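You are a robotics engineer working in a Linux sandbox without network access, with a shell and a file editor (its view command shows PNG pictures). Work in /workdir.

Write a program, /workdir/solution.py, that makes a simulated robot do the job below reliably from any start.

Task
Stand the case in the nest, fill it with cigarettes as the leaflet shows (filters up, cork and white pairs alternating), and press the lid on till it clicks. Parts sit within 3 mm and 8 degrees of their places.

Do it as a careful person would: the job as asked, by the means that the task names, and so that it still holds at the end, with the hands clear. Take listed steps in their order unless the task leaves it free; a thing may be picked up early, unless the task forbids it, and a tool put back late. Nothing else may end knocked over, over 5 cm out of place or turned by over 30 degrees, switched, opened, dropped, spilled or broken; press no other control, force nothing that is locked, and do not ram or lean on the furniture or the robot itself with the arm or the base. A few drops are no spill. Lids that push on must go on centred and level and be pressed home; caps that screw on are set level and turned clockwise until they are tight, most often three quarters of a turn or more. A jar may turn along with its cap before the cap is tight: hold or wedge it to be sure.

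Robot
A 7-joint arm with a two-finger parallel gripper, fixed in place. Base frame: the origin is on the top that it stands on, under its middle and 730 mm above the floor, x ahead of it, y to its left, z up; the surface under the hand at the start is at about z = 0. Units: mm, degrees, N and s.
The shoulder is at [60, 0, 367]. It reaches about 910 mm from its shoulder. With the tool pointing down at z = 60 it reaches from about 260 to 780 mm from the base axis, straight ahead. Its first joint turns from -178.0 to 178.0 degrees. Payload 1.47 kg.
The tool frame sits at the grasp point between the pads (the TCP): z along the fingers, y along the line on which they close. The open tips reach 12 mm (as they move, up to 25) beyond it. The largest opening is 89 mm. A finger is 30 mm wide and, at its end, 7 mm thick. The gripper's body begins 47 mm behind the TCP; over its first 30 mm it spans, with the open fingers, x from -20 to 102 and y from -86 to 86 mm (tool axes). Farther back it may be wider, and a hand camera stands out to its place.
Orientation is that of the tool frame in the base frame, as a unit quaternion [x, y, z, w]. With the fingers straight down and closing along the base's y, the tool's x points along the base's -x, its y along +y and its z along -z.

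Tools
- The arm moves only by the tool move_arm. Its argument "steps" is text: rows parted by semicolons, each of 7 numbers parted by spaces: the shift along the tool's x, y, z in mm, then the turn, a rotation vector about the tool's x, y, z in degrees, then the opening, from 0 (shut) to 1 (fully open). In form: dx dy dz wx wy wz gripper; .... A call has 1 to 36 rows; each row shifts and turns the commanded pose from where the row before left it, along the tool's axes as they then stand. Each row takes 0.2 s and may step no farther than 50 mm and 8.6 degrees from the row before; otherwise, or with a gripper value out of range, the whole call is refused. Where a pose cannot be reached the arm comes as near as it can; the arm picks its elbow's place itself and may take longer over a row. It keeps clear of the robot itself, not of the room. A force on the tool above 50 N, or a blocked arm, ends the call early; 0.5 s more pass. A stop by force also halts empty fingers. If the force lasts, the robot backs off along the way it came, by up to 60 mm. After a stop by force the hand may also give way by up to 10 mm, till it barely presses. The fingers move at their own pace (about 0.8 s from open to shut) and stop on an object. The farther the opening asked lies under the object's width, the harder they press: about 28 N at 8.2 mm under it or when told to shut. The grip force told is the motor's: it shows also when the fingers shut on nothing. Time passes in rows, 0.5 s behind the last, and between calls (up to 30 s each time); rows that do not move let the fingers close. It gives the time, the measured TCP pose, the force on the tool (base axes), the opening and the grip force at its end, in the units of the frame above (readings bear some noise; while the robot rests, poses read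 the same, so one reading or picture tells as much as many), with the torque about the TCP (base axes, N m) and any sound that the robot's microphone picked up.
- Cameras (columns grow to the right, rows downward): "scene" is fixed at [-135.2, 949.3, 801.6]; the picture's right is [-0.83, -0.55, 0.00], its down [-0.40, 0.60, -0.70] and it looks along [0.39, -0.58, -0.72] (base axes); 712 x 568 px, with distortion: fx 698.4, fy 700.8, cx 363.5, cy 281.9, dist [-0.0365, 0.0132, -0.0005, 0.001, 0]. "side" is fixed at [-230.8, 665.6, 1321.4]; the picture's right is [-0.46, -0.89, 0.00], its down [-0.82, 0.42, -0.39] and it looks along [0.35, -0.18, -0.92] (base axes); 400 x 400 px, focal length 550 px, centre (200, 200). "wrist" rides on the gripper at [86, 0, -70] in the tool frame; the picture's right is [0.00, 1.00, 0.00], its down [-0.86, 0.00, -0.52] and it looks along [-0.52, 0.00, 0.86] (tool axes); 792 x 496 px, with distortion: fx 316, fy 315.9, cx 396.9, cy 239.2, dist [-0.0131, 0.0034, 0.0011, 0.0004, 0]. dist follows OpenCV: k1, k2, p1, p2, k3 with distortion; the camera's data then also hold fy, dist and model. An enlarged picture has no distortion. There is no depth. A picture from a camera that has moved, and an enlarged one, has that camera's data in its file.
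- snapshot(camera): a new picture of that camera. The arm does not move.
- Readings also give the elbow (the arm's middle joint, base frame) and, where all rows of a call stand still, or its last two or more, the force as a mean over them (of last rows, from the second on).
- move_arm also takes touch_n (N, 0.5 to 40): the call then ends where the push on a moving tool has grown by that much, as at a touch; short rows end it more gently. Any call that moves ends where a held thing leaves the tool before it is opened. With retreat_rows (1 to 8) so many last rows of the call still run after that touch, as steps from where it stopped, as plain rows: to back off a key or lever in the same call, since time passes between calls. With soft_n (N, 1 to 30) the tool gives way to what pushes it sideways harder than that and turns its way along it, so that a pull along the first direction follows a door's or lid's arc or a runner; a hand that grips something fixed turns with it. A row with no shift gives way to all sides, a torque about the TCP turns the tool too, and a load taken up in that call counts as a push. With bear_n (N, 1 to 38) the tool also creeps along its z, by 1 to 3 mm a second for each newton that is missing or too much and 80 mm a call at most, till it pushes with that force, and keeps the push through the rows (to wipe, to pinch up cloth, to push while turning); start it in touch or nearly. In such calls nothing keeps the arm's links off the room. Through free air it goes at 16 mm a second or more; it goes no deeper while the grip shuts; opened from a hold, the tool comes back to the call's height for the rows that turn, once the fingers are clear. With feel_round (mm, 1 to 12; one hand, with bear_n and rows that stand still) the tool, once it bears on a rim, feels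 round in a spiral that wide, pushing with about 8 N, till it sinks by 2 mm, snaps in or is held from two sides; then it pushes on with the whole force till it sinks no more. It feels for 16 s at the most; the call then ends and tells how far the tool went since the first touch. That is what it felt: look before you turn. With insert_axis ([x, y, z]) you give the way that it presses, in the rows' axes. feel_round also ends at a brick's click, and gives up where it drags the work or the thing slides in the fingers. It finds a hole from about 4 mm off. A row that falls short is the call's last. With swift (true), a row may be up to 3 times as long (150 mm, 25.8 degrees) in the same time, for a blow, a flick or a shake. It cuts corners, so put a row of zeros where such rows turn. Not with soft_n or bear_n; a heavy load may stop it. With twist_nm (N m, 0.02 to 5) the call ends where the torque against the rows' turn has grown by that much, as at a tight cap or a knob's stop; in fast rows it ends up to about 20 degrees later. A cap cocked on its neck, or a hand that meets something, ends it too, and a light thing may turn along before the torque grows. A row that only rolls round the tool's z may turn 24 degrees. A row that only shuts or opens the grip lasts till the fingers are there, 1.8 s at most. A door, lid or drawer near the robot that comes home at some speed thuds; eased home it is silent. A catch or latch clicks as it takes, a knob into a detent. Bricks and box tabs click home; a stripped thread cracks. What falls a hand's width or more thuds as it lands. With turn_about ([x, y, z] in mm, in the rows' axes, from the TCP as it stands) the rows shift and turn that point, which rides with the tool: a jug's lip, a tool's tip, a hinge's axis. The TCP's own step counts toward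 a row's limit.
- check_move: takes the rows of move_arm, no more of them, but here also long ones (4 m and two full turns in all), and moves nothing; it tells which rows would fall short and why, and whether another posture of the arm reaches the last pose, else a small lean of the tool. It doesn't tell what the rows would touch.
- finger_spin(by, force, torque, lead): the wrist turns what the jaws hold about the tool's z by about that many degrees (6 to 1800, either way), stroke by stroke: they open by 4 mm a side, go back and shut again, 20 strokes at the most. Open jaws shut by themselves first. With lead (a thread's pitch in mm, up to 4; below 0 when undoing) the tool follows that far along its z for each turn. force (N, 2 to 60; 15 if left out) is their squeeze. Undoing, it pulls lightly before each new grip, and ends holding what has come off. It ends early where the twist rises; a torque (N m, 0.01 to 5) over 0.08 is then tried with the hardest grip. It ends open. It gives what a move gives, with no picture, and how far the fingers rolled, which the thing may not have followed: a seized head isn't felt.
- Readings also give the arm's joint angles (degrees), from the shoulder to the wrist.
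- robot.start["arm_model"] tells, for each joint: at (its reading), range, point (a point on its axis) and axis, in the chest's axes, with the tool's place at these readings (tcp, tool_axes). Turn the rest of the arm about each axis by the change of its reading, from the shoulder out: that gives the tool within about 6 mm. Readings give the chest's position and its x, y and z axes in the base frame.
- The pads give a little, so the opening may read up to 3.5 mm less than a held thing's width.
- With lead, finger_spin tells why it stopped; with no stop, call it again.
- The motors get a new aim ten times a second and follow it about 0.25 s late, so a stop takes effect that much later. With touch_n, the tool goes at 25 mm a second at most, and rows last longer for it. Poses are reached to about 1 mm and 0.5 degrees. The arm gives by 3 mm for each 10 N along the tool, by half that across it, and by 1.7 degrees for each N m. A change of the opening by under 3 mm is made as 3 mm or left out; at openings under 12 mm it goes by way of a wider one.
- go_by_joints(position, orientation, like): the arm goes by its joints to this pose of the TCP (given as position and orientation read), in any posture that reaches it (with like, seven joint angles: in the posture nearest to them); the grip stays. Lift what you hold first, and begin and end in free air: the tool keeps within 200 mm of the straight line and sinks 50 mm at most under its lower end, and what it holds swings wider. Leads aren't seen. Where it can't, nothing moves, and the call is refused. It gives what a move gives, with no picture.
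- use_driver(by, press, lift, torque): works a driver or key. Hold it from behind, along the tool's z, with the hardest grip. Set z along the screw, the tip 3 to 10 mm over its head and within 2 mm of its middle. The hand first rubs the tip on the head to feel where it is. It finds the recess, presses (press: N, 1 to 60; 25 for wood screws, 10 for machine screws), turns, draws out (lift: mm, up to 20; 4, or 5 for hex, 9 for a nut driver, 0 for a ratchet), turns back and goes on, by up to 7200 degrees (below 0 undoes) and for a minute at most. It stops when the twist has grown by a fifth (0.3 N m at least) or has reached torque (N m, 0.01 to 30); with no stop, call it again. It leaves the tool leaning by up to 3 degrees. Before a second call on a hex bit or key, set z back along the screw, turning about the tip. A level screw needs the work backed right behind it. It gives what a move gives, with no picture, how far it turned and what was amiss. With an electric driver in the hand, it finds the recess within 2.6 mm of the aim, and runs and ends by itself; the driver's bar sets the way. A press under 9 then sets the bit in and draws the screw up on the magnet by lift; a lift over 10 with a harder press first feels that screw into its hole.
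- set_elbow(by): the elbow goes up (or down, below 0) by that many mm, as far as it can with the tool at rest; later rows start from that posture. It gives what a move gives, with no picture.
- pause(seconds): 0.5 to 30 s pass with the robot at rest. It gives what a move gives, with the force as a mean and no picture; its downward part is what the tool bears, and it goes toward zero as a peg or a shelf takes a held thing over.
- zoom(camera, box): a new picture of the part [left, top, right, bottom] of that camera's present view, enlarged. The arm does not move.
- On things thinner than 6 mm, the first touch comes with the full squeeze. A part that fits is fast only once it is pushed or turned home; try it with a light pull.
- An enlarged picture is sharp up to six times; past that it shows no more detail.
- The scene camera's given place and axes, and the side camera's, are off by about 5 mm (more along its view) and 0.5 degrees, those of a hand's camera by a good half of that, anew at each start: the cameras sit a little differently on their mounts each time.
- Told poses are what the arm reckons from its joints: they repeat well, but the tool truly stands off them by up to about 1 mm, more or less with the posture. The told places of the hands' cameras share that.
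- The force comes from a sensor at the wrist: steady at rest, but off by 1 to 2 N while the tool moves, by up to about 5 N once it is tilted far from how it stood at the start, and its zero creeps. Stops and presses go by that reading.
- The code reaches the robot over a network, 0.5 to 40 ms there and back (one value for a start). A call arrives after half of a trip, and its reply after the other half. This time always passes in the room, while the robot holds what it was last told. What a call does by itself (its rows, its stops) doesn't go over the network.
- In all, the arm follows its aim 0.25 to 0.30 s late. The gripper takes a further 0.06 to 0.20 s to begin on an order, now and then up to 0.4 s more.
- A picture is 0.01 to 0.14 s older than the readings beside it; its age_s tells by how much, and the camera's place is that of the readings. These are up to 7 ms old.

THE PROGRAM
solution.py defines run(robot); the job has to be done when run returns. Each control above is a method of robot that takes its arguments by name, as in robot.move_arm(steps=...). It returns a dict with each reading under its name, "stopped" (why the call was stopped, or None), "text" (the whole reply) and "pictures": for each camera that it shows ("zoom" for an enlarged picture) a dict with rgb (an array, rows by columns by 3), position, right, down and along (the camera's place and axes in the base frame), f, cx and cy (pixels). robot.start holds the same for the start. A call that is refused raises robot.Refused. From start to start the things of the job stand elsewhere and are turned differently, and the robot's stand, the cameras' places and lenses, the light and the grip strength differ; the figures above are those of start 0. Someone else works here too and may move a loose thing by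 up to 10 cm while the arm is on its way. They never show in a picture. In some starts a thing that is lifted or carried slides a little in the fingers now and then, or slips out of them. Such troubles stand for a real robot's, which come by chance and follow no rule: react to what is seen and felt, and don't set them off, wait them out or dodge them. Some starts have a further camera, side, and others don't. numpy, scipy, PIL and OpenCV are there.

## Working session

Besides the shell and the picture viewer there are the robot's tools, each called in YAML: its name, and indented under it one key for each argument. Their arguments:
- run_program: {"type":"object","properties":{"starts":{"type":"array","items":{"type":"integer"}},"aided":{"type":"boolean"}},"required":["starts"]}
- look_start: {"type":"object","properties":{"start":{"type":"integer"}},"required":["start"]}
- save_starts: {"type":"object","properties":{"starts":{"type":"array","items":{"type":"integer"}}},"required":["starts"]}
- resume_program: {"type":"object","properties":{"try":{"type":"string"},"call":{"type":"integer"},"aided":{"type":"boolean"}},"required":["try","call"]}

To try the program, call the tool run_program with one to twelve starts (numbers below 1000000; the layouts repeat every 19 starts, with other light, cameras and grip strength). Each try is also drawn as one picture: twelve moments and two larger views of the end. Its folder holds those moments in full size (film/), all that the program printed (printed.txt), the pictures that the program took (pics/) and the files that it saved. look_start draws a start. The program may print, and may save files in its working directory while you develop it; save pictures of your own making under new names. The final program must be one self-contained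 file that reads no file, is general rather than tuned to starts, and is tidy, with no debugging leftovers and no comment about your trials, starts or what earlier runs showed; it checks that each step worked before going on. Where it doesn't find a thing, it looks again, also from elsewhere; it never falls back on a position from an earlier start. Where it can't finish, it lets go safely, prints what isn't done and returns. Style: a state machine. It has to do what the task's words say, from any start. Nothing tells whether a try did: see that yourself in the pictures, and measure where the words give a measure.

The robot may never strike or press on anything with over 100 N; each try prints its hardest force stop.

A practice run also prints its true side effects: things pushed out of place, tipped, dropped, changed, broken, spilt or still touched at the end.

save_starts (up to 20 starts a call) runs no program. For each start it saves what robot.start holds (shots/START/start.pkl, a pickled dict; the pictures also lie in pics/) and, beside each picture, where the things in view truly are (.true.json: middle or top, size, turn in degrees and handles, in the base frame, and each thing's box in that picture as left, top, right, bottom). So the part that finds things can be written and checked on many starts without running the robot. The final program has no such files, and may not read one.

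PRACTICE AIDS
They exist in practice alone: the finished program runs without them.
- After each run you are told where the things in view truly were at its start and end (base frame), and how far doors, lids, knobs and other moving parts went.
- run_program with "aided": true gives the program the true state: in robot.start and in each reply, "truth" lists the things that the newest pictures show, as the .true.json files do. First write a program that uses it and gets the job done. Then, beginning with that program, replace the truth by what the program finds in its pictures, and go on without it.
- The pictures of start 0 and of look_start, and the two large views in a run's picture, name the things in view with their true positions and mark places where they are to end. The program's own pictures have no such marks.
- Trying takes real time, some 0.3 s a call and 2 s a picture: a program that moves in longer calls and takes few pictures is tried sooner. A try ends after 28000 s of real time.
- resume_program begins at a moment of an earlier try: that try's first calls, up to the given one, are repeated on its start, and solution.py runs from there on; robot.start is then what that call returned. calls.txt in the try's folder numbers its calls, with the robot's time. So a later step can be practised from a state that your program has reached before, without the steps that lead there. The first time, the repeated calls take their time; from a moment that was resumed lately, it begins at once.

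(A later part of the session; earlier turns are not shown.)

View /tmp/m0.jpg

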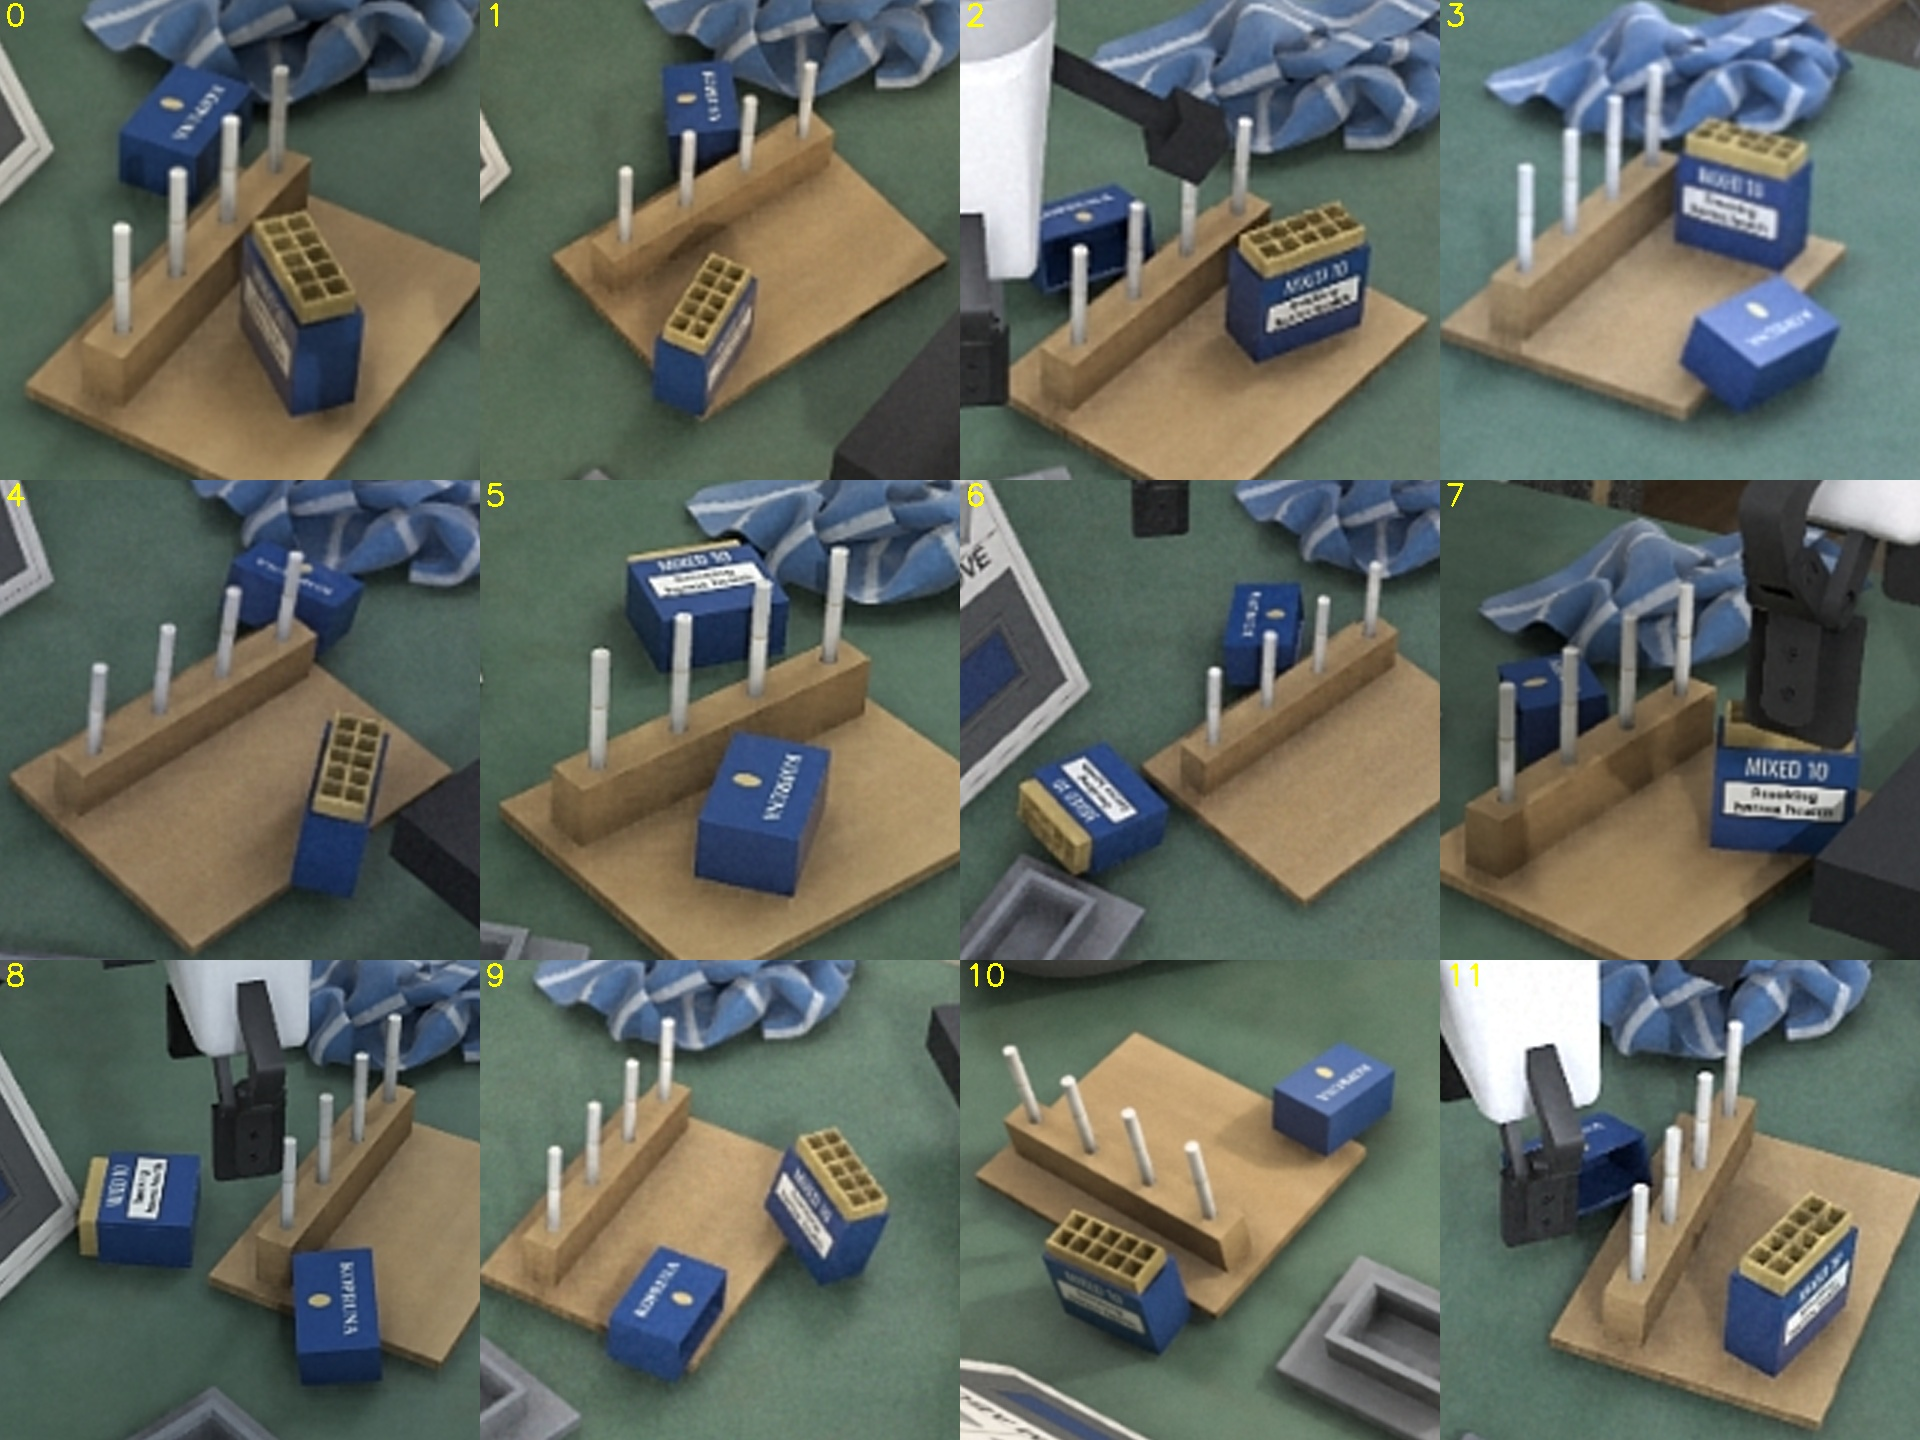

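View /tmp/m1.jpg

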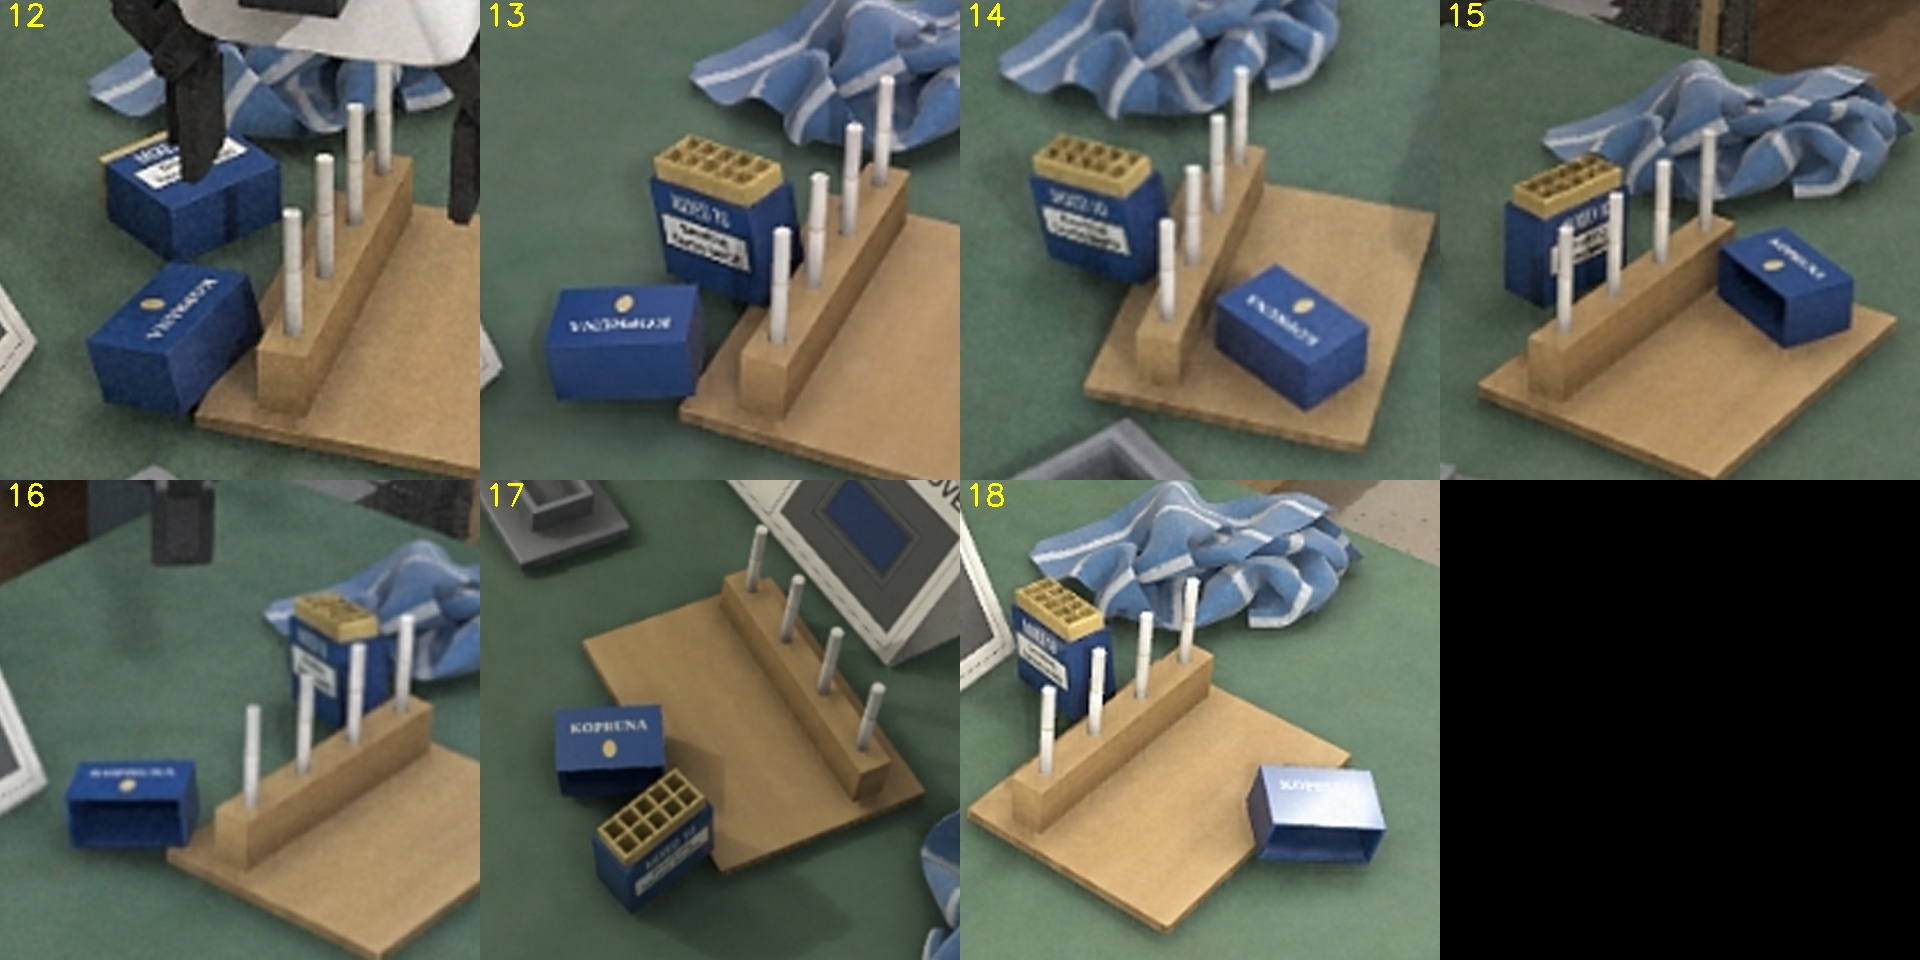

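```bash
cd /workdir; cat > solution.py <<'E'
import numpy as np, pickle
from scipy.spatial.transform import Rotation as Rot
def down(yaw):
    return Rot.from_euler('z',yaw,degrees=True).as_matrix()@np.diag([-1.,1,-1])
def run(robot):
    st={'r':robot.start}
    def go(p,R,g=1):
        r=st['r']; p0=np.array(r['position']); R0=Rot.from_quat(r['orientation']).as_matrix()
        rv=Rot.from_matrix(R0.T@R).as_rotvec(degrees=True)
        n=int(max(1,np.ceil(np.linalg.norm(p-p0)/40),np.ceil(np.linalg.norm(rv)/8)))
        rows=[];Rc=R0
        for i in range(n):
            d=Rc.T@(p-p0)/n
            rows.append(' '.join('%.3f'%v for v in [*d,*(rv/n),g])); Rc=Rc@Rot.from_rotvec(rv/n,degrees=True).as_matrix()
        r=robot.move_arm(steps=';'.join(rows)); st['r']=r
        print(r['text']); print(list(r.keys()), list(r.get('pictures',{})))
        return r
    z=robot.zoom(camera='scene',box=[70,40,360,350]); print(z['text'])
    print({k:(v if k!='rgb' else v.shape) for k,v in z['pictures']['zoom'].items()})
    z=robot.zoom(camera='scene',box=[190,70,320,190])
    go(np.array([264,480,200.]),down(0))
    z=robot.zoom(camera='wrist',box=[300,150,500,350]); print(z['text'])
    print({k:(v if k!='rgb' else v.shape) for k,v in z['pictures']['zoom'].items()})
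    go(np.array([264,480,100.]),down(27))
    go(np.array([264,480,200.]),down(0))
    go(np.array([237,216,200.]),down(0))
    go(np.array([237,216,140.]),down(-38))
    z=robot.zoom(camera='wrist',box=[300,150,500,350]); print(z['text'])
    go(np.array([237,216,140.]),down(-38),0.1)
    go(np.array([380,94,200.]),down(0))
    print(robot.check_move(steps='0 0 100 0 0 0 1; 0 0 0 0 90 0 1')['text'])
E
```

```text
(no output)
```

run_program:
  starts: [0]
  aided: true

```text
start 0: the program ran to its end; ended at 12 s after 12 calls; force stops 0; side effects: none; picture: runs/002_start0/film.png
truly, at the start (base frame, mm): packing nest middle [264.0, 480.0, 18.0], turned -153.0 degrees; cigarette case middle [237.0, 216.0, 47.0], turned -38.0 degrees; cork-tipped cigarette middle [225.0, 730.0, 61.0], turned 90.0 degrees; cork-tipped cigarette middle [225.0, 675.0, 61.0], turned 90.0 degrees; cork-tipped cigarette middle [225.0, 620.0, 61.0], turned 90.0 degrees; cork-tipped cigarette middle [305.0, 730.0, 61.0], turned 90.0 degrees; cork-tipped cigarette middle [305.0, 675.0, 61.0], turned 90.0 degrees; cork-tipped cigarette middle [305.0, 620.0, 61.0], turned 90.0 degrees; white-tipped cigarette middle [305.0, 275.0, 61.0], turned 90.0 degrees; white-tipped cigarette middle [305.0, 225.0, 61.0], turned 90.0 degrees; white-tipped cigarette middle [305.0, 175.0, 61.0], turned 90.0 degrees; white-tipped cigarette middle [305.0, 125.0, 61.0], turned 90.0 degrees; case lid middle [380.0, 94.0, 18.0], turned -85.0 degrees
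truly, at the end (base frame, mm): packing nest middle [264.0, 480.0, 18.0], turned -153.0 degrees; cigarette case middle [237.0, 216.0, 47.0], turned -38.0 degrees; cork-tipped cigarette middle [225.0, 730.0, 61.0], turned 90.0 degrees; cork-tipped cigarette middle [225.0, 675.0, 61.0], turned 90.0 degrees; cork-tipped cigarette middle [225.0, 620.0, 61.0], turned 90.0 degrees; cork-tipped cigarette middle [305.0, 730.0, 61.0], turned 90.0 degrees; cork-tipped cigarette middle [305.0, 675.0, 61.0], turned 90.0 degrees; cork-tipped cigarette middle [305.0, 620.0, 61.0], turned 90.0 degrees; white-tipped cigarette middle [305.0, 275.0, 61.0], turned 90.0 degrees; white-tipped cigarette middle [305.0, 225.0, 61.0], turned 90.0 degrees; white-tipped cigarette middle [305.0, 175.0, 61.0], turned 90.0 degrees; white-tipped cigarette middle [305.0, 125.0, 61.0], turned 90.0 degrees; case lid middle [380.0, 94.0, 18.0], turned -85.0 degrees; filter flannel middle [375.0, -53.0, 20.0], its own corners [[363.0, -58.0, 1.0], [298.0, -140.0, 10.0], [328.0, -141.0, 41.0], [498.0, 9.0, 1.0]], 26% lying open; white tip stand middle [265.0, 200.0, 23.0], turned -90.0 degrees; case leaflet middle [534.0, 347.0, 133.0], turned -88.0 degrees
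-26.3, -16.2, 164.6, -10.9, 41.0, -121.2]
elbow: [38.0, -82.8, 652.0]
joints allow a turn about the tool's z of: [330.0, -90.0]
chest position: [0.0, 0.0, 367.1]
chest axes: [[1.0, 0.0, 0.0], [0.0, 1.0, 0.0], [0.0, 0.0, 1.0]]
['stopped', 'text', 'clock', 'position', 'orientation', 'contact_force', 'moment', 'width', 'gripper_force', 'joint angles', 'elbow', "joints allow a turn about the tool's z of", 'chest position', 'chest axes', 'truth', 'pictures'] []
clock: 9.0
position: [237.0, 216.1, 140.3]
orientation: [0.322, 0.947, -0.004, -0.001]
contact_force: [0.0, -0.1, 0.3]
moment: [0.03, 0.0, -0.01]
width: 88.8
gripper_force: 0.2
joint angles: [59.8, -12.5, -10.4, 167.0, -5.2, 25.8, -88.1]
elbow: [62.2, -16.0, 663.9]
joints allow a turn about the tool's z of: [300.0, -130.0]
chest position: [0.0, 0.0, 367.1]
chest axes: [[1.0, 0.0, 0.0], [0.0, 1.0, 0.0], [0.0, 0.0, 1.0]]
['stopped', 'text', 'clock', 'position', 'orientation', 'contact_force', 'moment', 'width', 'gripper_force', 'joint angles', 'elbow', "joints allow a turn about the tool's z of", 'chest position', 'chest axes', 'truth', 'pictures'] []
2.48 times; it has an f, cx and cy of its own
clock: 10.3
position: [237.1, 216.3, 140.1]
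orientation: [0.326, 0.945, 0.003, -0.001]
contact_force: [-0.1, 0.0, 0.2]
moment: [0.0, -0.01, 0.0]
width: 8.9
gripper_force: 0.1
joint angles: [59.6, -12.8, -10.4, 167.6, -5.1, 24.7, -87.8]
elbow: [61.0, -16.8, 664.1]
joints allow a turn about the tool's z of: [300.0, -130.0]
chest position: [0.0, 0.0, 367.1]
chest axes: [[1.0, 0.0, 0.0], [0.0, 1.0, 0.0], [0.0, 0.0, 1.0]]
['stopped', 'text', 'clock', 'position', 'orientation', 'contact_force', 'moment', 'width', 'gripper_force', 'joint angles', 'elbow', "joints allow a turn about the tool's z of", 'chest position', 'chest axes', 'truth', 'pictures'] []
clock: 11.9
position: [379.6, 93.5, 200.0]
orientation: [-0.001, 1.0, 0.003, -0.002]
contact_force: [0.0, 0.3, 0.2]
moment: [-0.05, 0.0, -0.01]
width: 88.8
gripper_force: 0.1
joint angles: [51.0, -16.7, -36.3, 154.3, -14.7, 40.3, -152.9]
elbow: [56.9, -54.0, 660.0]
joints allow a turn about the tool's z of: [340.0, -60.0]
chest position: [0.0, 0.0, 367.1]
chest axes: [[1.0, 0.0, 0.0], [0.0, 1.0, 0.0], [0.0, 0.0, 1.0]]
['stopped', 'text', 'clock', 'position', 'orientation', 'contact_force', 'moment', 'width', 'gripper_force', 'joint angles', 'elbow', "joints allow a turn about the tool's z of", 'chest position', 'chest axes', 'truth', 'pictures'] []
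every row is in reach
```

```bash
cd /workdir; ls -R runs/002_start0; head -60 runs/002_start0/printed.txt; cat runs/002_start0/calls.txt | cut -c1-200
```

```text
runs/002_start0:
calls.txt
film
film.png
pics
printed.txt
solution.py

runs/002_start0/film:
00_0s.png
01_0s.png
02_5s.png
03_5s.png
04_5s.png
05_5s.png
06_12s.png
07_12s.png
08_12s.png
09_12s.png
10_12s.png
11_12s.png

runs/002_start0/pics:
000_scene.json
000_scene.png
000_side.json
000_side.png
000_wrist.json
000_wrist.png
001_zoom.json
001_zoom.png
002_zoom.json
002_zoom.png
004_zoom.json
004_zoom.png
010_zoom.json
010_zoom.png
1.83 times; it has an f, cx and cy of its own
{'position': array([-135.2,  949.3,  801.6]), 'right': array([-0.8337, -0.5523,  0.    ]), 'down': array([-0.3956,  0.5972, -0.6977]), 'along': array([ 0.3853, -0.5816, -0.7164]), 'f': 1278.2, 'cx': 630.7, 'cy': 445.5, 'age_s': 0.033, 'rgb': (571, 712, 3)}
clock: 2.6
position: [264.8, 480.3, 200.3]
orientation: [-0.001, 1.0, 0.0, -0.001]
contact_force: [-0.3, 0.2, 0.0]
moment: [-0.03, -0.04, -0.01]
width: 88.8
gripper_force: 0.1
joint angles: [74.3, 19.1, -7.9, 114.6, 3.7, 46.6, -115.8]
elbow: [106.0, 137.9, 626.9]
joints allow a turn about the tool's z of: [320.0, -60.0]
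chest position: [0.0, 0.0, 367.1]
chest axes: [[1.0, 0.0, 0.0], [0.0, 1.0, 0.0], [0.0, 0.0, 1.0]]
['stopped', 'text', 'clock', 'position', 'orientation', 'contact_force', 'moment', 'width', 'gripper_force', 'joint angles', 'elbow', "joints allow a turn about the tool's z of", 'chest position', 'chest axes', 'truth', 'pictures'] []
2.48 times; it has an f, cx and cy of its own
{'position': array([178.5, 479.8, 270.8]), 'right': array([-1.5e-03,  1.0e+00,  9.0e-04]), 'down': array([8.574e-01, 8.000e-04, 5.147e-01]), 'along': array([ 0.5147,  0.0017, -0.8574]), 'f': 784.7, 'cx': 388.3, 'cy': 222.4, 'age_s': 0.023, 'rgb': (498, 792, 3)}
clock: 4.0
position: [263.6, 479.4, 99.7]
orientation: [-0.234, 0.972, 0.002, 0.001]
contact_force: [-0.2, -0.1, 0.5]
moment: [0.02, -0.01, 0.0]
width: 88.8
gripper_force: 0.1
joint angles: [69.6, 30.5, -2.6, 117.0, 2.6, 32.2, -141.9]
elbow: [130.2, 181.1, 592.9]
joints allow a turn about the tool's z of: [360.0, -70.0]
chest position: [0.0, 0.0, 367.1]
chest axes: [[1.0, 0.0, 0.0], [0.0, 1.0, 0.0], [0.0, 0.0, 1.0]]
['stopped', 'text', 'clock', 'position', 'orientation', 'contact_force', 'moment', 'width', 'gripper_force', 'joint angles', 'elbow', "joints allow a turn about the tool's z of", 'chest position', 'chest axes', 'truth', 'pictures'] []
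clock: 5.4
position: [263.7, 480.0, 200.6]
orientation: [0.003, 1.0, -0.004, 0.0]
contact_force: [0.1, 0.1, -0.2]
moment: [-0.02, 0.03, -0.02]
width: 88.8
gripper_force: 0.1
joint angles: [73.8, 19.2, -7.2, 114.3, 3.0, 47.1, -114.7]
elbow: [106.9, 138.0, 627.1]
joints allow a turn about the tool's z of: [320.0, -70.0]
chest position: [0.0, 0.0, 367.1]
chest axes: [[1.0, 0.0, 0.0], [0.0, 1.0, 0.0], [0.0, 0.0, 1.0]]
['stopped', 'text', 'clock', 'position', 'orientation', 'contact_force', 'moment', 'width', 'gripper_force', 'joint angles', 'elbow', "joints allow a turn about the tool's z of", 'chest position', 'chest axes', 'truth', 'pictures'] []
clock: 7.5
position: [238.1, 216.7, 198.4]
orientation: [0.002, 1.0, 0.002, 0.002]
contact_force: [-0.1, 0.0, 0.0]
moment: [0.0, -0.01, -0.01]
width: 88.8
gripper_force: 0.1
joint angles: [65.0, -26.3, -16.2, 164.6, -10.9, 41.0, -121.2]
elbow: [38.0, -82.8, 652.0]
joints allow a turn about the tool's z of: [330.0, -90.0]
chest position: [0.0, 0.0, 367.1]
chest axes: [[1.0, 0.0, 0.0], [0.0, 1.0, 0.0], [0.0, 0.0, 1.0]]
['stopped', 'text', 'clock', 'position', 'orientation', 'contact_force', 'moment', 'width', 'gripper_force', 'joint angles', 'elbow', "joints allow a turn about the tool's z of", 'chest position', 'chest axes', 'truth', 'pictures'] []
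clock: 9.0
position: [237.0, 216.1, 140.3]
orientation: [0.322, 0.947, -0.004, -0.001]
contact_force: [0.0, -0.1, 0.3]
1 0.0 s zoom
2 0.1 s zoom
3 2.6 s move_arm
4 2.6 s zoom
5 4.0 s move_arm
6 5.4 s move_arm
7 7.5 s move_arm
8 9.0 s move_arm
9 9.0 s zoom
10 10.3 s move_arm
11 11.9 s move_arm
12 11.9 s check_move
```

View /workdir/runs/002_start0/pics/001_zoom.png

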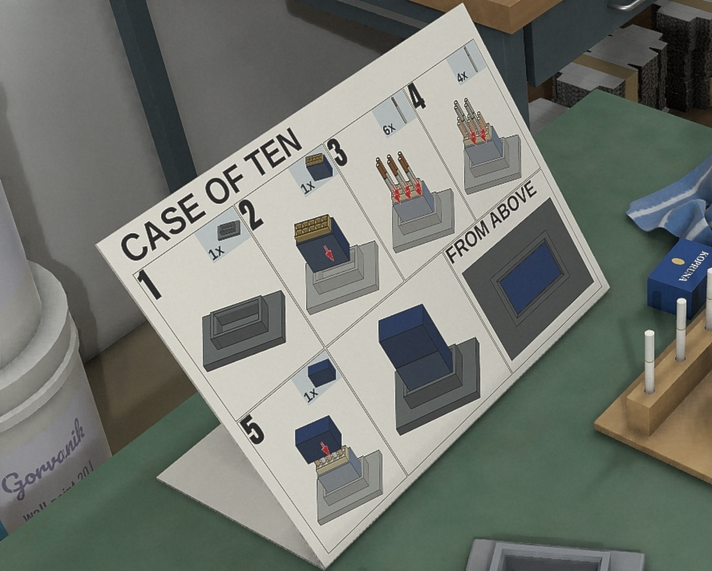

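View /workdir/runs/002_start0/pics/002_zoom.png

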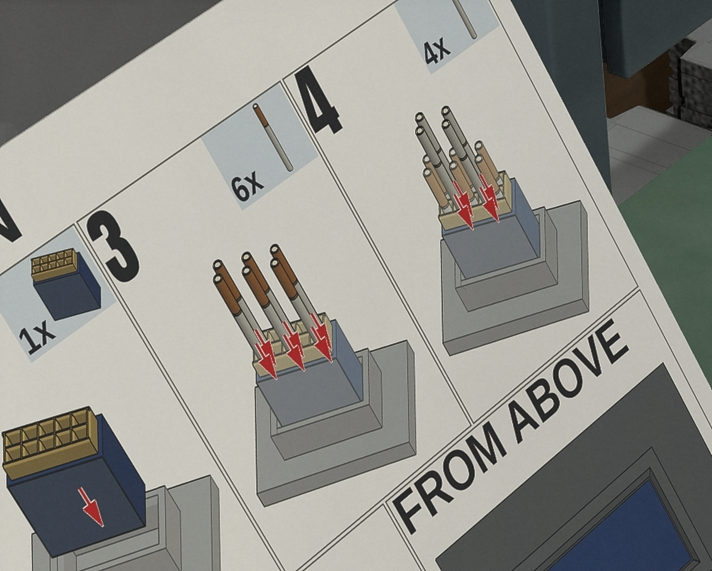

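View /workdir/runs/002_start0/pics/010_zoom.png

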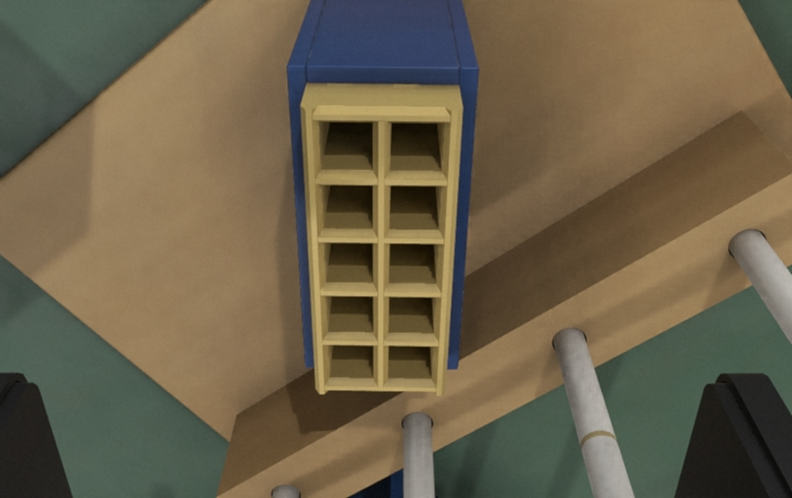

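View /workdir/runs/002_start0/film.png

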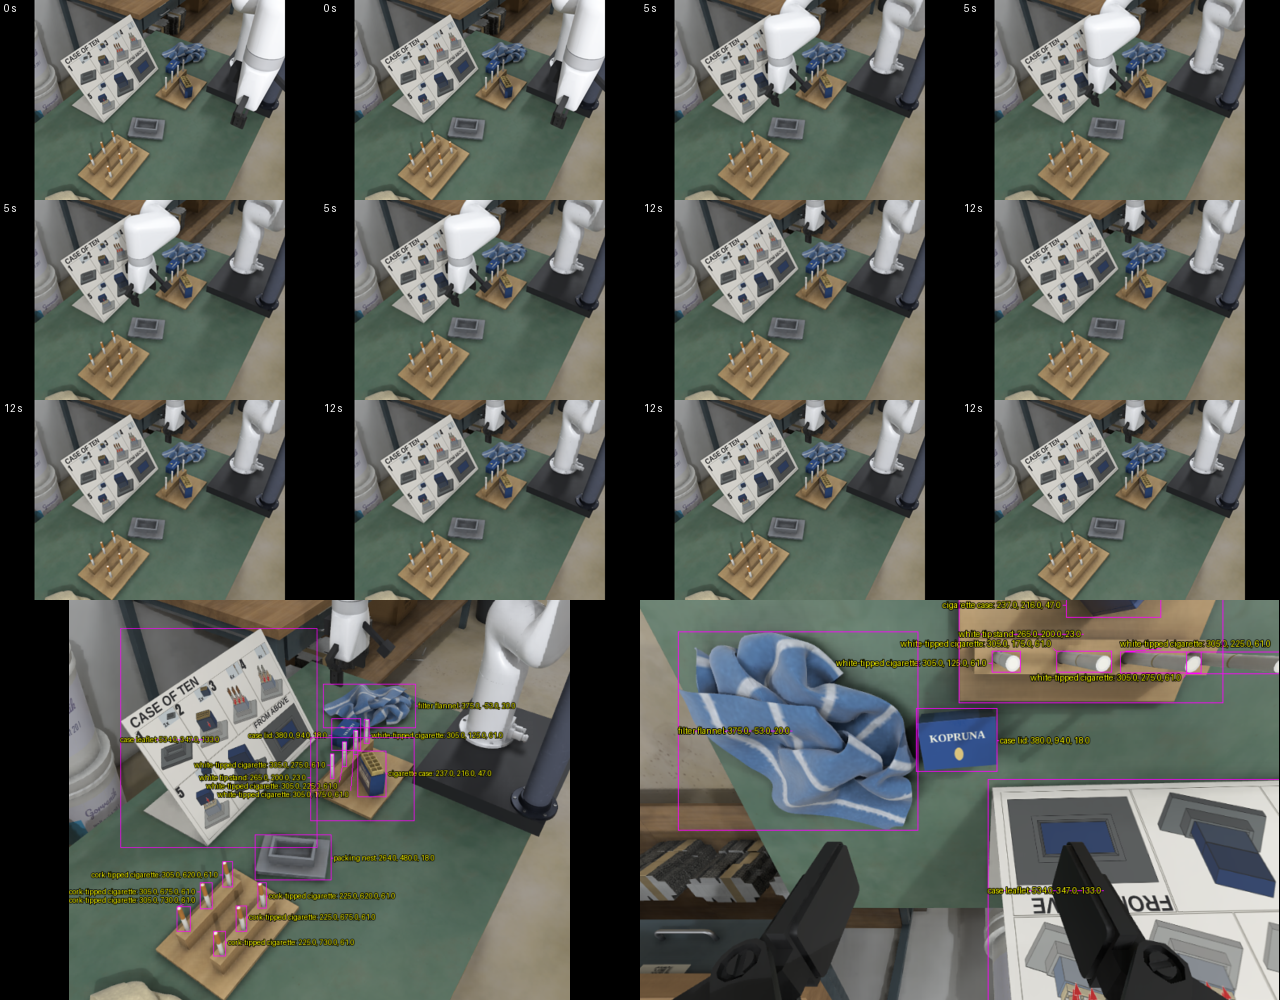

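```bash
cd /workdir; cat > /tmp/a.py <<'E'
import json,pickle,glob,numpy as np
for s in range(19):
    st=pickle.load(open(f'shots/{s}/start.pkl','rb'))
    w=st['pictures']['wrist']; sc=st['pictures']['scene']
    print(s,st['chest position'],st['arm_model']['point'][0],np.round(st['chest axes'][0],2),st['joint angles'],w['rgb'].shape[:2],w['f'],sc['rgb'].shape[:2],sc['f'],np.round(w['position']-st['position'],1),np.round(w['along'],3))
E
python3 /tmp/a.py
cat > solution.py <<'E'
import numpy as np, pickle
from scipy.spatial.transform import Rotation as Rot
def down(yaw,pitch=0):
    return Rot.from_euler('z',yaw,degrees=True).as_matrix()@np.diag([-1.,1,-1])@Rot.from_euler('y',pitch,degrees=True).as_matrix()
def run(robot):
    r=robot.start
    st={'p':np.array(r['position']),'R':Rot.from_quat(r['orientation']).as_matrix()}
    data=[]
    def err(r,tag):
        Rm=Rot.from_quat(r['orientation']).as_matrix()
        print(tag,np.round(np.array(r['position'])-st['p'],1),np.round(Rot.from_matrix(Rm@st['R'].T).as_rotvec(degrees=True),2),r['stopped'])
    def go(p,R,g=1):
        p=np.array(p,float)
        p0=st['p']; R0=st['R']
        rv=Rot.from_matrix(R0.T@R).as_rotvec(degrees=True)
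        n=int(max(1,np.ceil(np.linalg.norm(p-p0)/40),np.ceil(np.linalg.norm(rv)/8)))
        rows=[];Rc=R0
        for i in range(n):
            d=Rc.T@(p-p0)/n
            rows.append(' '.join('%.4f'%v for v in [*d,*(rv/n),g])); Rc=Rc@Rot.from_rotvec(rv/n,degrees=True).as_matrix()
        r=robot.move_arm(steps=';'.join(rows)); st['p']=p; st['R']=R
        err(r,'go')
        r=robot.pause(seconds=1); err(r,'   ')
        st['r']=r
        return r
    def look(tag,T,rad):
        r=st['r']; p=np.array(r['position']); R=Rot.from_quat(r['orientation']).as_matrix()
        c=p+R@[86.4,0,-70.3]; A=R@np.array([[0,1,0],[-.8566,0,-.516],[-.516,0,.8566]]).T
        q=A.T@(np.array(T)-c); u=396.9+316*q[0]/q[2]; v=239.2+316*q[1]/q[2]; h=316*rad/q[2]
        z=robot.zoom(camera='wrist',box=[int(u-1.6*h),int(v-h),int(u+1.6*h),int(v+h)])
        data.append(dict(tag=tag,pic=z['pictures']['zoom'],p=p,q=r['orientation'],keys=list(z),text=z['text']))
    go([264,480,250],down(0))
    for tag,T,rad,yaws,h in(('nest',[264,480,25],80,(27,117,-33,-63,72),100),('case',[237,216,60],55,(-38,52,7,110,-80),150),('lid',[380,94,18],50,(5,50,-40,-85),150)):
        go([T[0],T[1],200],st['R'])
        for y in yaws:
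            R=down(y); 
            go(np.array([T[0],T[1],h])+R[:,0]*10,R); look(tag,T,rad)
    go([350,300,200],down(40))
    for g in(1,0.4,0.09):
        r=go([350,300,200],down(40),g)
        s=robot.snapshot(camera='wrist'); data.append(dict(tag='fing',pic=s['pictures']['wrist'],p=r['position'],q=r['orientation'],w=r['width']))
    go([250,400,100],down(-56),1)
    sc=robot.start['pictures']['scene']
    for yaw,g in((-56,1),(-56,0),(34,0.4)):
        r=go([250,400,100],down(yaw),g)
        q=np.array([sc['right'],sc['down'],sc['along']])@(np.array([250,400,190])-sc['position']);u=sc['cx']+sc['f']*q[0]/q[2]; v=sc['cy']+sc['f']*q[1]/q[2]
        z=robot.zoom(camera='scene',box=[int(u-125),int(v-100),int(u+125),int(v+100)]); data.append(dict(tag='hand',pic=z['pictures']['zoom'],p=r['position'],q=r['orientation'],w=r['width']))
    print(data[0]['keys'])
    pickle.dump(data,open('data.pkl','wb'))
E
```

```text
0 [0.0, 0.0, 367.1] [60.0, 0.0, 0.0] [ 1. -0.  0.] [99.5, 9.8, 6.3, 100.8, -1.1, 69.4, -73.9] (496, 792) 316.0 (568, 712) 698.4 [-86.4  -0.2  70.3] [ 0.516  0.001 -0.857]
1 [-0.1, 0.0, 367.0] [60.0, 0.0, 0.0] [ 1. -0.  0.] [62.0, -32.8, -32.3, 138.0, -17.6, 71.3, -139.9] (496, 792) 316.0 (568, 712) 743.1 [-86.2   0.6  70.1] [ 0.517 -0.001 -0.856]
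2 [-0.0, -0.1, 367.0] [60.0, 0.0, 0.0] [1. 0. 0.] [7.9, 4.7, 19.4, 118.9, -1.8, 56.7, -151.8] (496, 792) 316.0 (568, 712) 743.1 [-86.8  -0.1  70.1] [ 0.517  0.003 -0.856]
3 [0.1, -0.1, 366.8] [60.0, 0.0, 0.0] [1. 0. 0.] [66.8, -6.3, 6.6, 133.1, 0.9, 53.2, -107.2] (496, 792) 316.0 (568, 712) 743.1 [-85.7  -0.6  70.4] [ 0.517 -0.001 -0.856]
4 [0.1, 0.1, 367.1] [60.0, 0.0, 0.0] [ 1. -0.  0.] [74.9, -30.5, -44.8, 132.1, -22.1, 71.9, -138.5] (496, 792) 316.0 (568, 712) 615.6 [-85.9   0.2  70.2] [ 0.517 -0.002 -0.856]
5 [0.1, -0.1, 366.9] [60.0, 0.0, 0.0] [1. 0. 0.] [-76.1, 32.1, 87.8, 123.7, -37.5, 60.9, -148.2] (496, 792) 316.0 (568, 712) 743.1 [-86.6   0.5  70.3] [ 0.517  0.001 -0.856]
6 [0.1, -0.1, 366.9] [60.0, 0.0, 0.0] [1. 0. 0.] [84.3, 60.3, -110.2, 128.2, 54.8, 85.9, 131.9] (496, 792) 316.0 (568, 712) 743.1 [-85.7   0.4  69.9] [ 0.518  0.    -0.856]
7 [0.1, 0.1, 367.1] [60.0, 0.0, 0.0] [ 1. -0.  0.] [85.6, -9.7, 5.9, 128.3, 1.1, 61.4, -89.2] (496, 792) 316.0 (568, 712) 729.4 [-86.6  -0.3  70.2] [ 0.517  0.001 -0.856]
8 [0.1, -0.1, 366.8] [60.0, 0.0, 0.0] [1. 0. 0.] [-74.6, 34.6, 96.7, 128.4, -39.5, 62.6, -135.7] (496, 792) 316.0 (568, 712) 640.1 [-86.4  -0.4  70. ] [ 0.518 -0.001 -0.856]
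9 [-0.2, 0.0, 366.8] [60.0, 0.0, 0.0] [1. 0. 0.] [100.7, -34.1, -86.3, 116.3, -36.4, 70.4, -150.9] (496, 792) 316.0 (568, 712) 743.1 [-86.4  -0.7  70.1] [ 0.519 -0.    -0.855]
10 [0.1, -0.0, 366.9] [60.0, 0.0, 0.0] [1. 0. 0.] [28.6, 2.8, 7.9, 116.1, -0.5, 61.1, -143.2] (496, 792) 316.0 (568, 712) 633.0 [-86.4  -0.5  70. ] [ 0.517  0.001 -0.856]
11 [-0.0, 0.0, 367.2] [60.0, 0.0, 0.0] [1. 0. 0.] [-58.7, 28.0, 82.1, 122.5, -33.3, 58.1, -138.5] (496, 792) 316.0 (568, 712) 631.0 [-86.8   0.2  70. ] [ 0.518 -0.    -0.855]
12 [0.2, 0.1, 366.9] [60.0, 0.0, 0.0] [1. 0. 0.] [-16.1, 6.3, -6.9, 121.6, 1.0, 52.2, 156.6] (496, 792) 316.0 (568, 712) 737.1 [-86.2  -0.6  70.5] [ 0.516  0.001 -0.856]
13 [-0.2, 0.0, 367.0] [60.0, 0.0, 0.0] [ 1. -0.  0.] [72.0, -18.6, -45.1, 141.5, -16.4, 53.1, -141.5] (496, 792) 316.0 (568, 712) 655.1 [-85.5   0.2  70.1] [ 0.517  0.001 -0.856]
14 [0.0, -0.3, 367.2] [60.0, 0.0, 0.0] [ 1. -0.  0.] [74.1, -30.3, -47.3, 131.0, -23.0, 72.0, -141.7] (496, 792) 316.0 (568, 712) 576.5 [-85.9   0.2  70.2] [ 0.52   0.003 -0.854]
15 [-0.0, -0.1, 367.1] [60.0, 0.0, 0.0] [1. 0. 0.] [61.3, 1.8, 5.7, 122.6, -0.2, 55.5, -112.9] (496, 792) 316.0 (568, 712) 743.1 [-86.2  -0.4  70.3] [ 0.516  0.002 -0.856]
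16 [0.2, 0.1, 366.9] [60.0, 0.0, 0.0] [1. 0. 0.] [83.8, -32.2, -72.5, 134.1, -35.2, 61.7, -147.2] (496, 792) 316.0 (568, 712) 743.1 [-85.9   0.4  69.8] [ 0.517 -0.    -0.856]
17 [0.0, 0.0, 366.9] [60.0, 0.0, 0.0] [1. 0. 0.] [88.0, 8.7, 7.2, 115.3, -1.3, 56.1, -84.1] (496, 792) 316.0 (568, 712) 743.1 [-86.4  -0.4  70.1] [ 0.517  0.002 -0.856]
18 [-0.1, -0.1, 367.1] [60.0, 0.0, 0.0] [1. 0. 0.] [94.0, 7.4, 5.8, 103.9, -0.8, 68.8, -80.0] (496, 792) 316.0 (568, 712) 634.5 [-86.1  -0.8  69.9] [ 0.518  0.001 -0.856]
```

run_program:
  starts: [0]

```text
start 0: the program crashed; ended at 59 s after 41 calls; force stops 0; side effects: none; picture: runs/003_start0/film.png
truly, at the start (base frame, mm): packing nest middle [264.0, 480.0, 18.0], turned -153.0 degrees; cigarette case middle [237.0, 216.0, 47.0], turned -38.0 degrees; cork-tipped cigarette middle [225.0, 730.0, 61.0], turned 90.0 degrees; cork-tipped cigarette middle [225.0, 675.0, 61.0], turned 90.0 degrees; cork-tipped cigarette middle [225.0, 620.0, 61.0], turned 90.0 degrees; cork-tipped cigarette middle [305.0, 730.0, 61.0], turned 90.0 degrees; cork-tipped cigarette middle [305.0, 675.0, 61.0], turned 90.0 degrees; cork-tipped cigarette middle [305.0, 620.0, 61.0], turned 90.0 degrees; white-tipped cigarette middle [305.0, 275.0, 61.0], turned 90.0 degrees; white-tipped cigarette middle [305.0, 225.0, 61.0], turned 90.0 degrees; white-tipped cigarette middle [305.0, 175.0, 61.0], turned 90.0 degrees; white-tipped cigarette middle [305.0, 125.0, 61.0], turned 90.0 degrees; case lid middle [380.0, 94.0, 18.0], turned -85.0 degrees
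truly, at the end (base frame, mm): packing nest middle [264.0, 480.0, 18.0], turned -153.0 degrees; cigarette case middle [237.0, 216.0, 47.0], turned -38.0 degrees; cork-tipped cigarette middle [225.0, 730.0, 61.0], turned 90.0 degrees; cork-tipped cigarette middle [225.0, 675.0, 61.0], turned 90.0 degrees; cork-tipped cigarette middle [225.0, 620.0, 61.0], turned 90.0 degrees; cork-tipped cigarette middle [305.0, 730.0, 61.0], turned 90.0 degrees; cork-tipped cigarette middle [305.0, 675.0, 61.0], turned 90.0 degrees; cork-tipped cigarette middle [305.0, 620.0, 61.0], turned 90.0 degrees; white-tipped cigarette middle [305.0, 275.0, 61.0], turned 90.0 degrees; white-tipped cigarette middle [305.0, 225.0, 61.0], turned 90.0 degrees; white-tipped cigarette middle [305.0, 175.0, 61.0], turned 90.0 degrees; white-tipped cigarette middle [305.0, 125.0, 61.0], turned 90.0 degrees; case lid middle [380.0, 94.0, 18.0], turned -85.0 degrees; white tip stand middle [265.0, 200.0, 23.0], turned -90.0 degrees; cork tip stand middle [265.0, 675.0, 23.0], turned -90.0 degrees
go [ 0.9 -0.2  0.5] [0.   0.11 0.  ] None
    [ 0.3 -0.4  0.9] [0. 0. 0.] None
go [0.3 0.1 0.8] [0. 0. 0.] None
    [ 0.2 -0.1  1. ] [0. 0. 0.] None
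go [0.9 0.  0.9] [ 0.14 -0.08 -0.04] None
    [ 0.6 -0.2  0.7] [ 0.14 -0.08 -0.04] None
go [-2.5  0.8  0.8] [-0.16 -0.04 -9.59] None
    [-2.6  0.8  0.7] [-0.26  0.02 -9.59] None
go [1.3 2.2 0.6] [-0.03 -0.11 -9.56] None
    [1.3 2.3 0.6] [-0.03 -0.11 -9.56] None
go [1.8 1.6 0.9] [-0.16 -0.04 -9.5 ] None
    [1.8 1.5 0.8] [-0.16 -0.04 -9.43] None
go [-1.7  0.8  0.3] [ 0.    0.   -9.48] None
    [-1.6  0.9  0.4] [ 0.    0.   -9.58] None
go [-42.6   8.2   0.1] [ 0.23 -0.12 -9.58] None
    [-42.2   8.6   0. ] [ 0.    0.   -9.58] None
go [-41.4   9.4   0.2] [-0.18  0.18 -9.54] None
    [-41.5   9.5   0.4] [-0.07  0.15 -9.39] None
go [-43.9   9.6  -0.2] [ 0.05 -0.1  -9.44] None
    [-43.5   9.9  -0.1] [ 0.05 -0.1  -9.55] None
go [-43.5  10.2   0. ] [-0.11 -0.12 -9.41] None
    [-43.2  10.3   0.1] [-0.11 -0.12 -9.41] None
go [-44.4   8.4  -0.5] [ 0.16  0.03 -9.45] None
    [-44.3   8.5  -0.2] [ 0.16  0.03 -9.7 ] None
go [-39.4  -9.    0.7] [-4.0000e-02  4.8000e-01 -1.7145e+02] None
    [-39.5  -9.1   0.5] [ 1.1000e-01  1.3000e-01 -1.7136e+02] None
go [-347.3  230.9   -0.4] [ 2.4000e-01  2.0000e-02 -1.7145e+02] None
    [-347.2  230.8   -0.4] [ 1.1000e-01  1.3000e-01 -1.7136e+02] None
go [-333.9  232.5   27.9] [-1.0000e-02  3.0000e-01  1.4165e+02] None
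    [-333.8  232.5   27.9] [-1.6000e-01  1.4000e-01  1.4154e+02] None
Traceback (most recent call last):
  File "solution.py", line 37, in run
    go(np.array([T[0],T[1],h])+R[:,0]*10,R); look(tag,T,rad)
                                             ~~~~^^^^^^^^^^^
  File "solution.py", line 30, in look
    z=robot.zoom(camera='wrist',box=[int(u-1.6*h),int(v-h),int(u+1.6*h),int(v+h)])
Refused: -438 is not a number from 0 to 792
```

```bash
mkdir -p /workdir/dev && cd /workdir/dev; cat > xlib.py <<'E'
import numpy as np, pickle, cv2
from scipy.spatial.transform import Rotation as Rot
def rotv(v): return Rot.from_rotvec(np.asarray(v,float),degrees=True).as_matrix()
def hand(heading,pitch=0):
    return rotv([0,0,heading])@np.diag([1.,-1,-1])@rotv([0,pitch,0])
def wrap(a): return (a+180)%360-180
class X:
    def __init__(s,robot):
        s.robot=robot; s.take(robot.start); s.p=s.mp.copy(); s.R=s.mR.copy(); s.g=1; s.data=[]
    def take(s,r):
        s.r=r; s.mp=np.array(r['position']); s.mR=Rot.from_quat(r['orientation']).as_matrix(); return r
    def rows(s,poses,g=None,**kw):
        if g is not None: s.g=g
        out=[];p0,R0=s.p,s.R
        for p,R in poses:
            out.append(' '.join('%.4f'%v for v in [*(R0.T@(p-p0)),*Rot.from_matrix(R0.T@R).as_rotvec(degrees=True),s.g])); p0,R0=p,R
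        for i in range(0,len(out),36):
            r=s.take(s.robot.move_arm(steps=';'.join(out[i:i+36]),**kw))
            if r['stopped']: break
        s.p,s.R=p0,R0
        e=s.mp-s.p; a=Rot.from_matrix(s.mR@s.R.T).as_rotvec(degrees=True)
        if r['stopped'] or np.linalg.norm(e)>3 or np.linalg.norm(a)>1.5:
            print('  RESET',np.round(e,1),np.round(a,1),r['stopped']); s.p,s.R=s.mp.copy(),s.mR.copy()
        return r
    def go(s,p,R=None,g=None,step=40,**kw):
        p=np.array(p,float); R=s.R if R is None else R
        def hd(R): return np.degrees(np.arctan2(R[0,1],-R[1,1]))
        az0=np.degrees(np.arctan2(s.p[1],s.p[0]-60)); az1=np.degrees(np.arctan2(p[1],p[0]-60))
        h0=az0+wrap(hd(s.R)-az0); h1=az1+wrap(hd(R)-az1)
        A0=rotv([0,0,-h0])@s.R; A1=rotv([0,0,-h1])@R; rv=Rot.from_matrix(A0.T@A1).as_rotvec(degrees=True)
        n=int(max(1,np.ceil(np.linalg.norm(p-s.p)/step),np.ceil((abs(h1-h0)+np.linalg.norm(rv))/8)))
        return s.rows([(s.p+(p-s.p)*t,rotv([0,0,h0+(h1-h0)*t])@A0@rotv(rv*t)) for t in np.arange(1,n+1)/n],g,**kw)
    def grip(s,g): return s.rows([(s.p,s.R)],g)
    def look(s,tag,T,rad):
        c=s.mp+s.mR@[86.4,0,-70.3]; A=s.mR@np.array([[0,1,0],[-.8566,0,-.516],[-.516,0,.8566]]).T
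        q=A.T@(np.array(T)-c); u=396.9+316*q[0]/q[2]; v=239.2+316*q[1]/q[2]; h=316*rad/q[2]
        z=s.robot.zoom(camera='wrist',box=[int(max(0,u-1.6*h)),int(max(0,v-h)),int(min(792,u+1.6*h)),int(min(496,v+h))])
        s.keep(tag,z['pictures']['zoom']); return z
    def scene(s,tag,T,rad,cam='scene'):
        sc=s.robot.start['pictures'][cam]; H,W=sc['rgb'].shape[:2]
        q=np.array([sc['right'],sc['down'],sc['along']])@(np.array(T)-sc['position']);u=sc['cx']+sc['f']*q[0]/q[2]; v=sc['cy']+sc['f']*q[1]/q[2]; h=sc['f']*rad/q[2]
        z=s.robot.zoom(camera=cam,box=[int(max(0,u-h*W/H)),int(max(0,v-h)),int(min(W,u+h*W/H)),int(min(H,v+h))]); s.keep(tag,z['pictures']['zoom']); return z
    def snap(s,tag,cam='wrist'):
        z=s.robot.snapshot(camera=cam); s.keep(tag,z['pictures'][cam]); return z
    def keep(s,tag,pic):
        s.data.append(dict(tag=tag,pic=pic,p=s.mp,R=s.mR,w=s.r['width'],q=s.r['joint angles']))
    def say(s,tag=''):
        r=s.r; print(tag,r['clock'],r['position'],'F',r['contact_force'],'M',r['moment'],'w',r['width'],r['gripper_force'],r['stopped'],{k:v for k,v in r.items() if 'sound' in k or 'hear' in k} or '')
    def save(s): pickle.dump(s.data,open('data.pkl','wb'))
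E
cat > e1.py <<'E'
def run(robot):
    x=X(robot)
    x.go([264,480,250],hand(90))
    for tag,T,rad,yaws,h in(('nest',[264,480,25],80,(27,117,-33,-63,72,190),100),('case',[237,216,60],55,(-38,52,7,142,-80,-110),150),('lid',[380,94,18],50,(5,50,-40,-85,120,-130),150)):
        x.go([T[0],T[1],200],hand(60))
        for y in yaws:
            R=hand(y)
            x.go(np.array([T[0],T[1],h])+R[:,0]*10,R); robot.pause(seconds=.5); x.take(robot.pause(seconds=.5)); x.look(tag,T,rad); print(tag,y,np.round(x.mp-x.p,1),x.r['joint angles'])
    x.go([350,300,200],hand(60))
    for g in(1,0.4,0.09):
        x.grip(g); x.snap('fing')
    for yaw,g in((-56,1),(-56,0),(34,0.4)):
        x.go([200,400,100],hand(yaw),g); x.grip(g); x.scene('hand',[200,400,190],140)
    x.save()
E
cat xlib.py e1.py > ../solution.py
```

```text
(no output)
```

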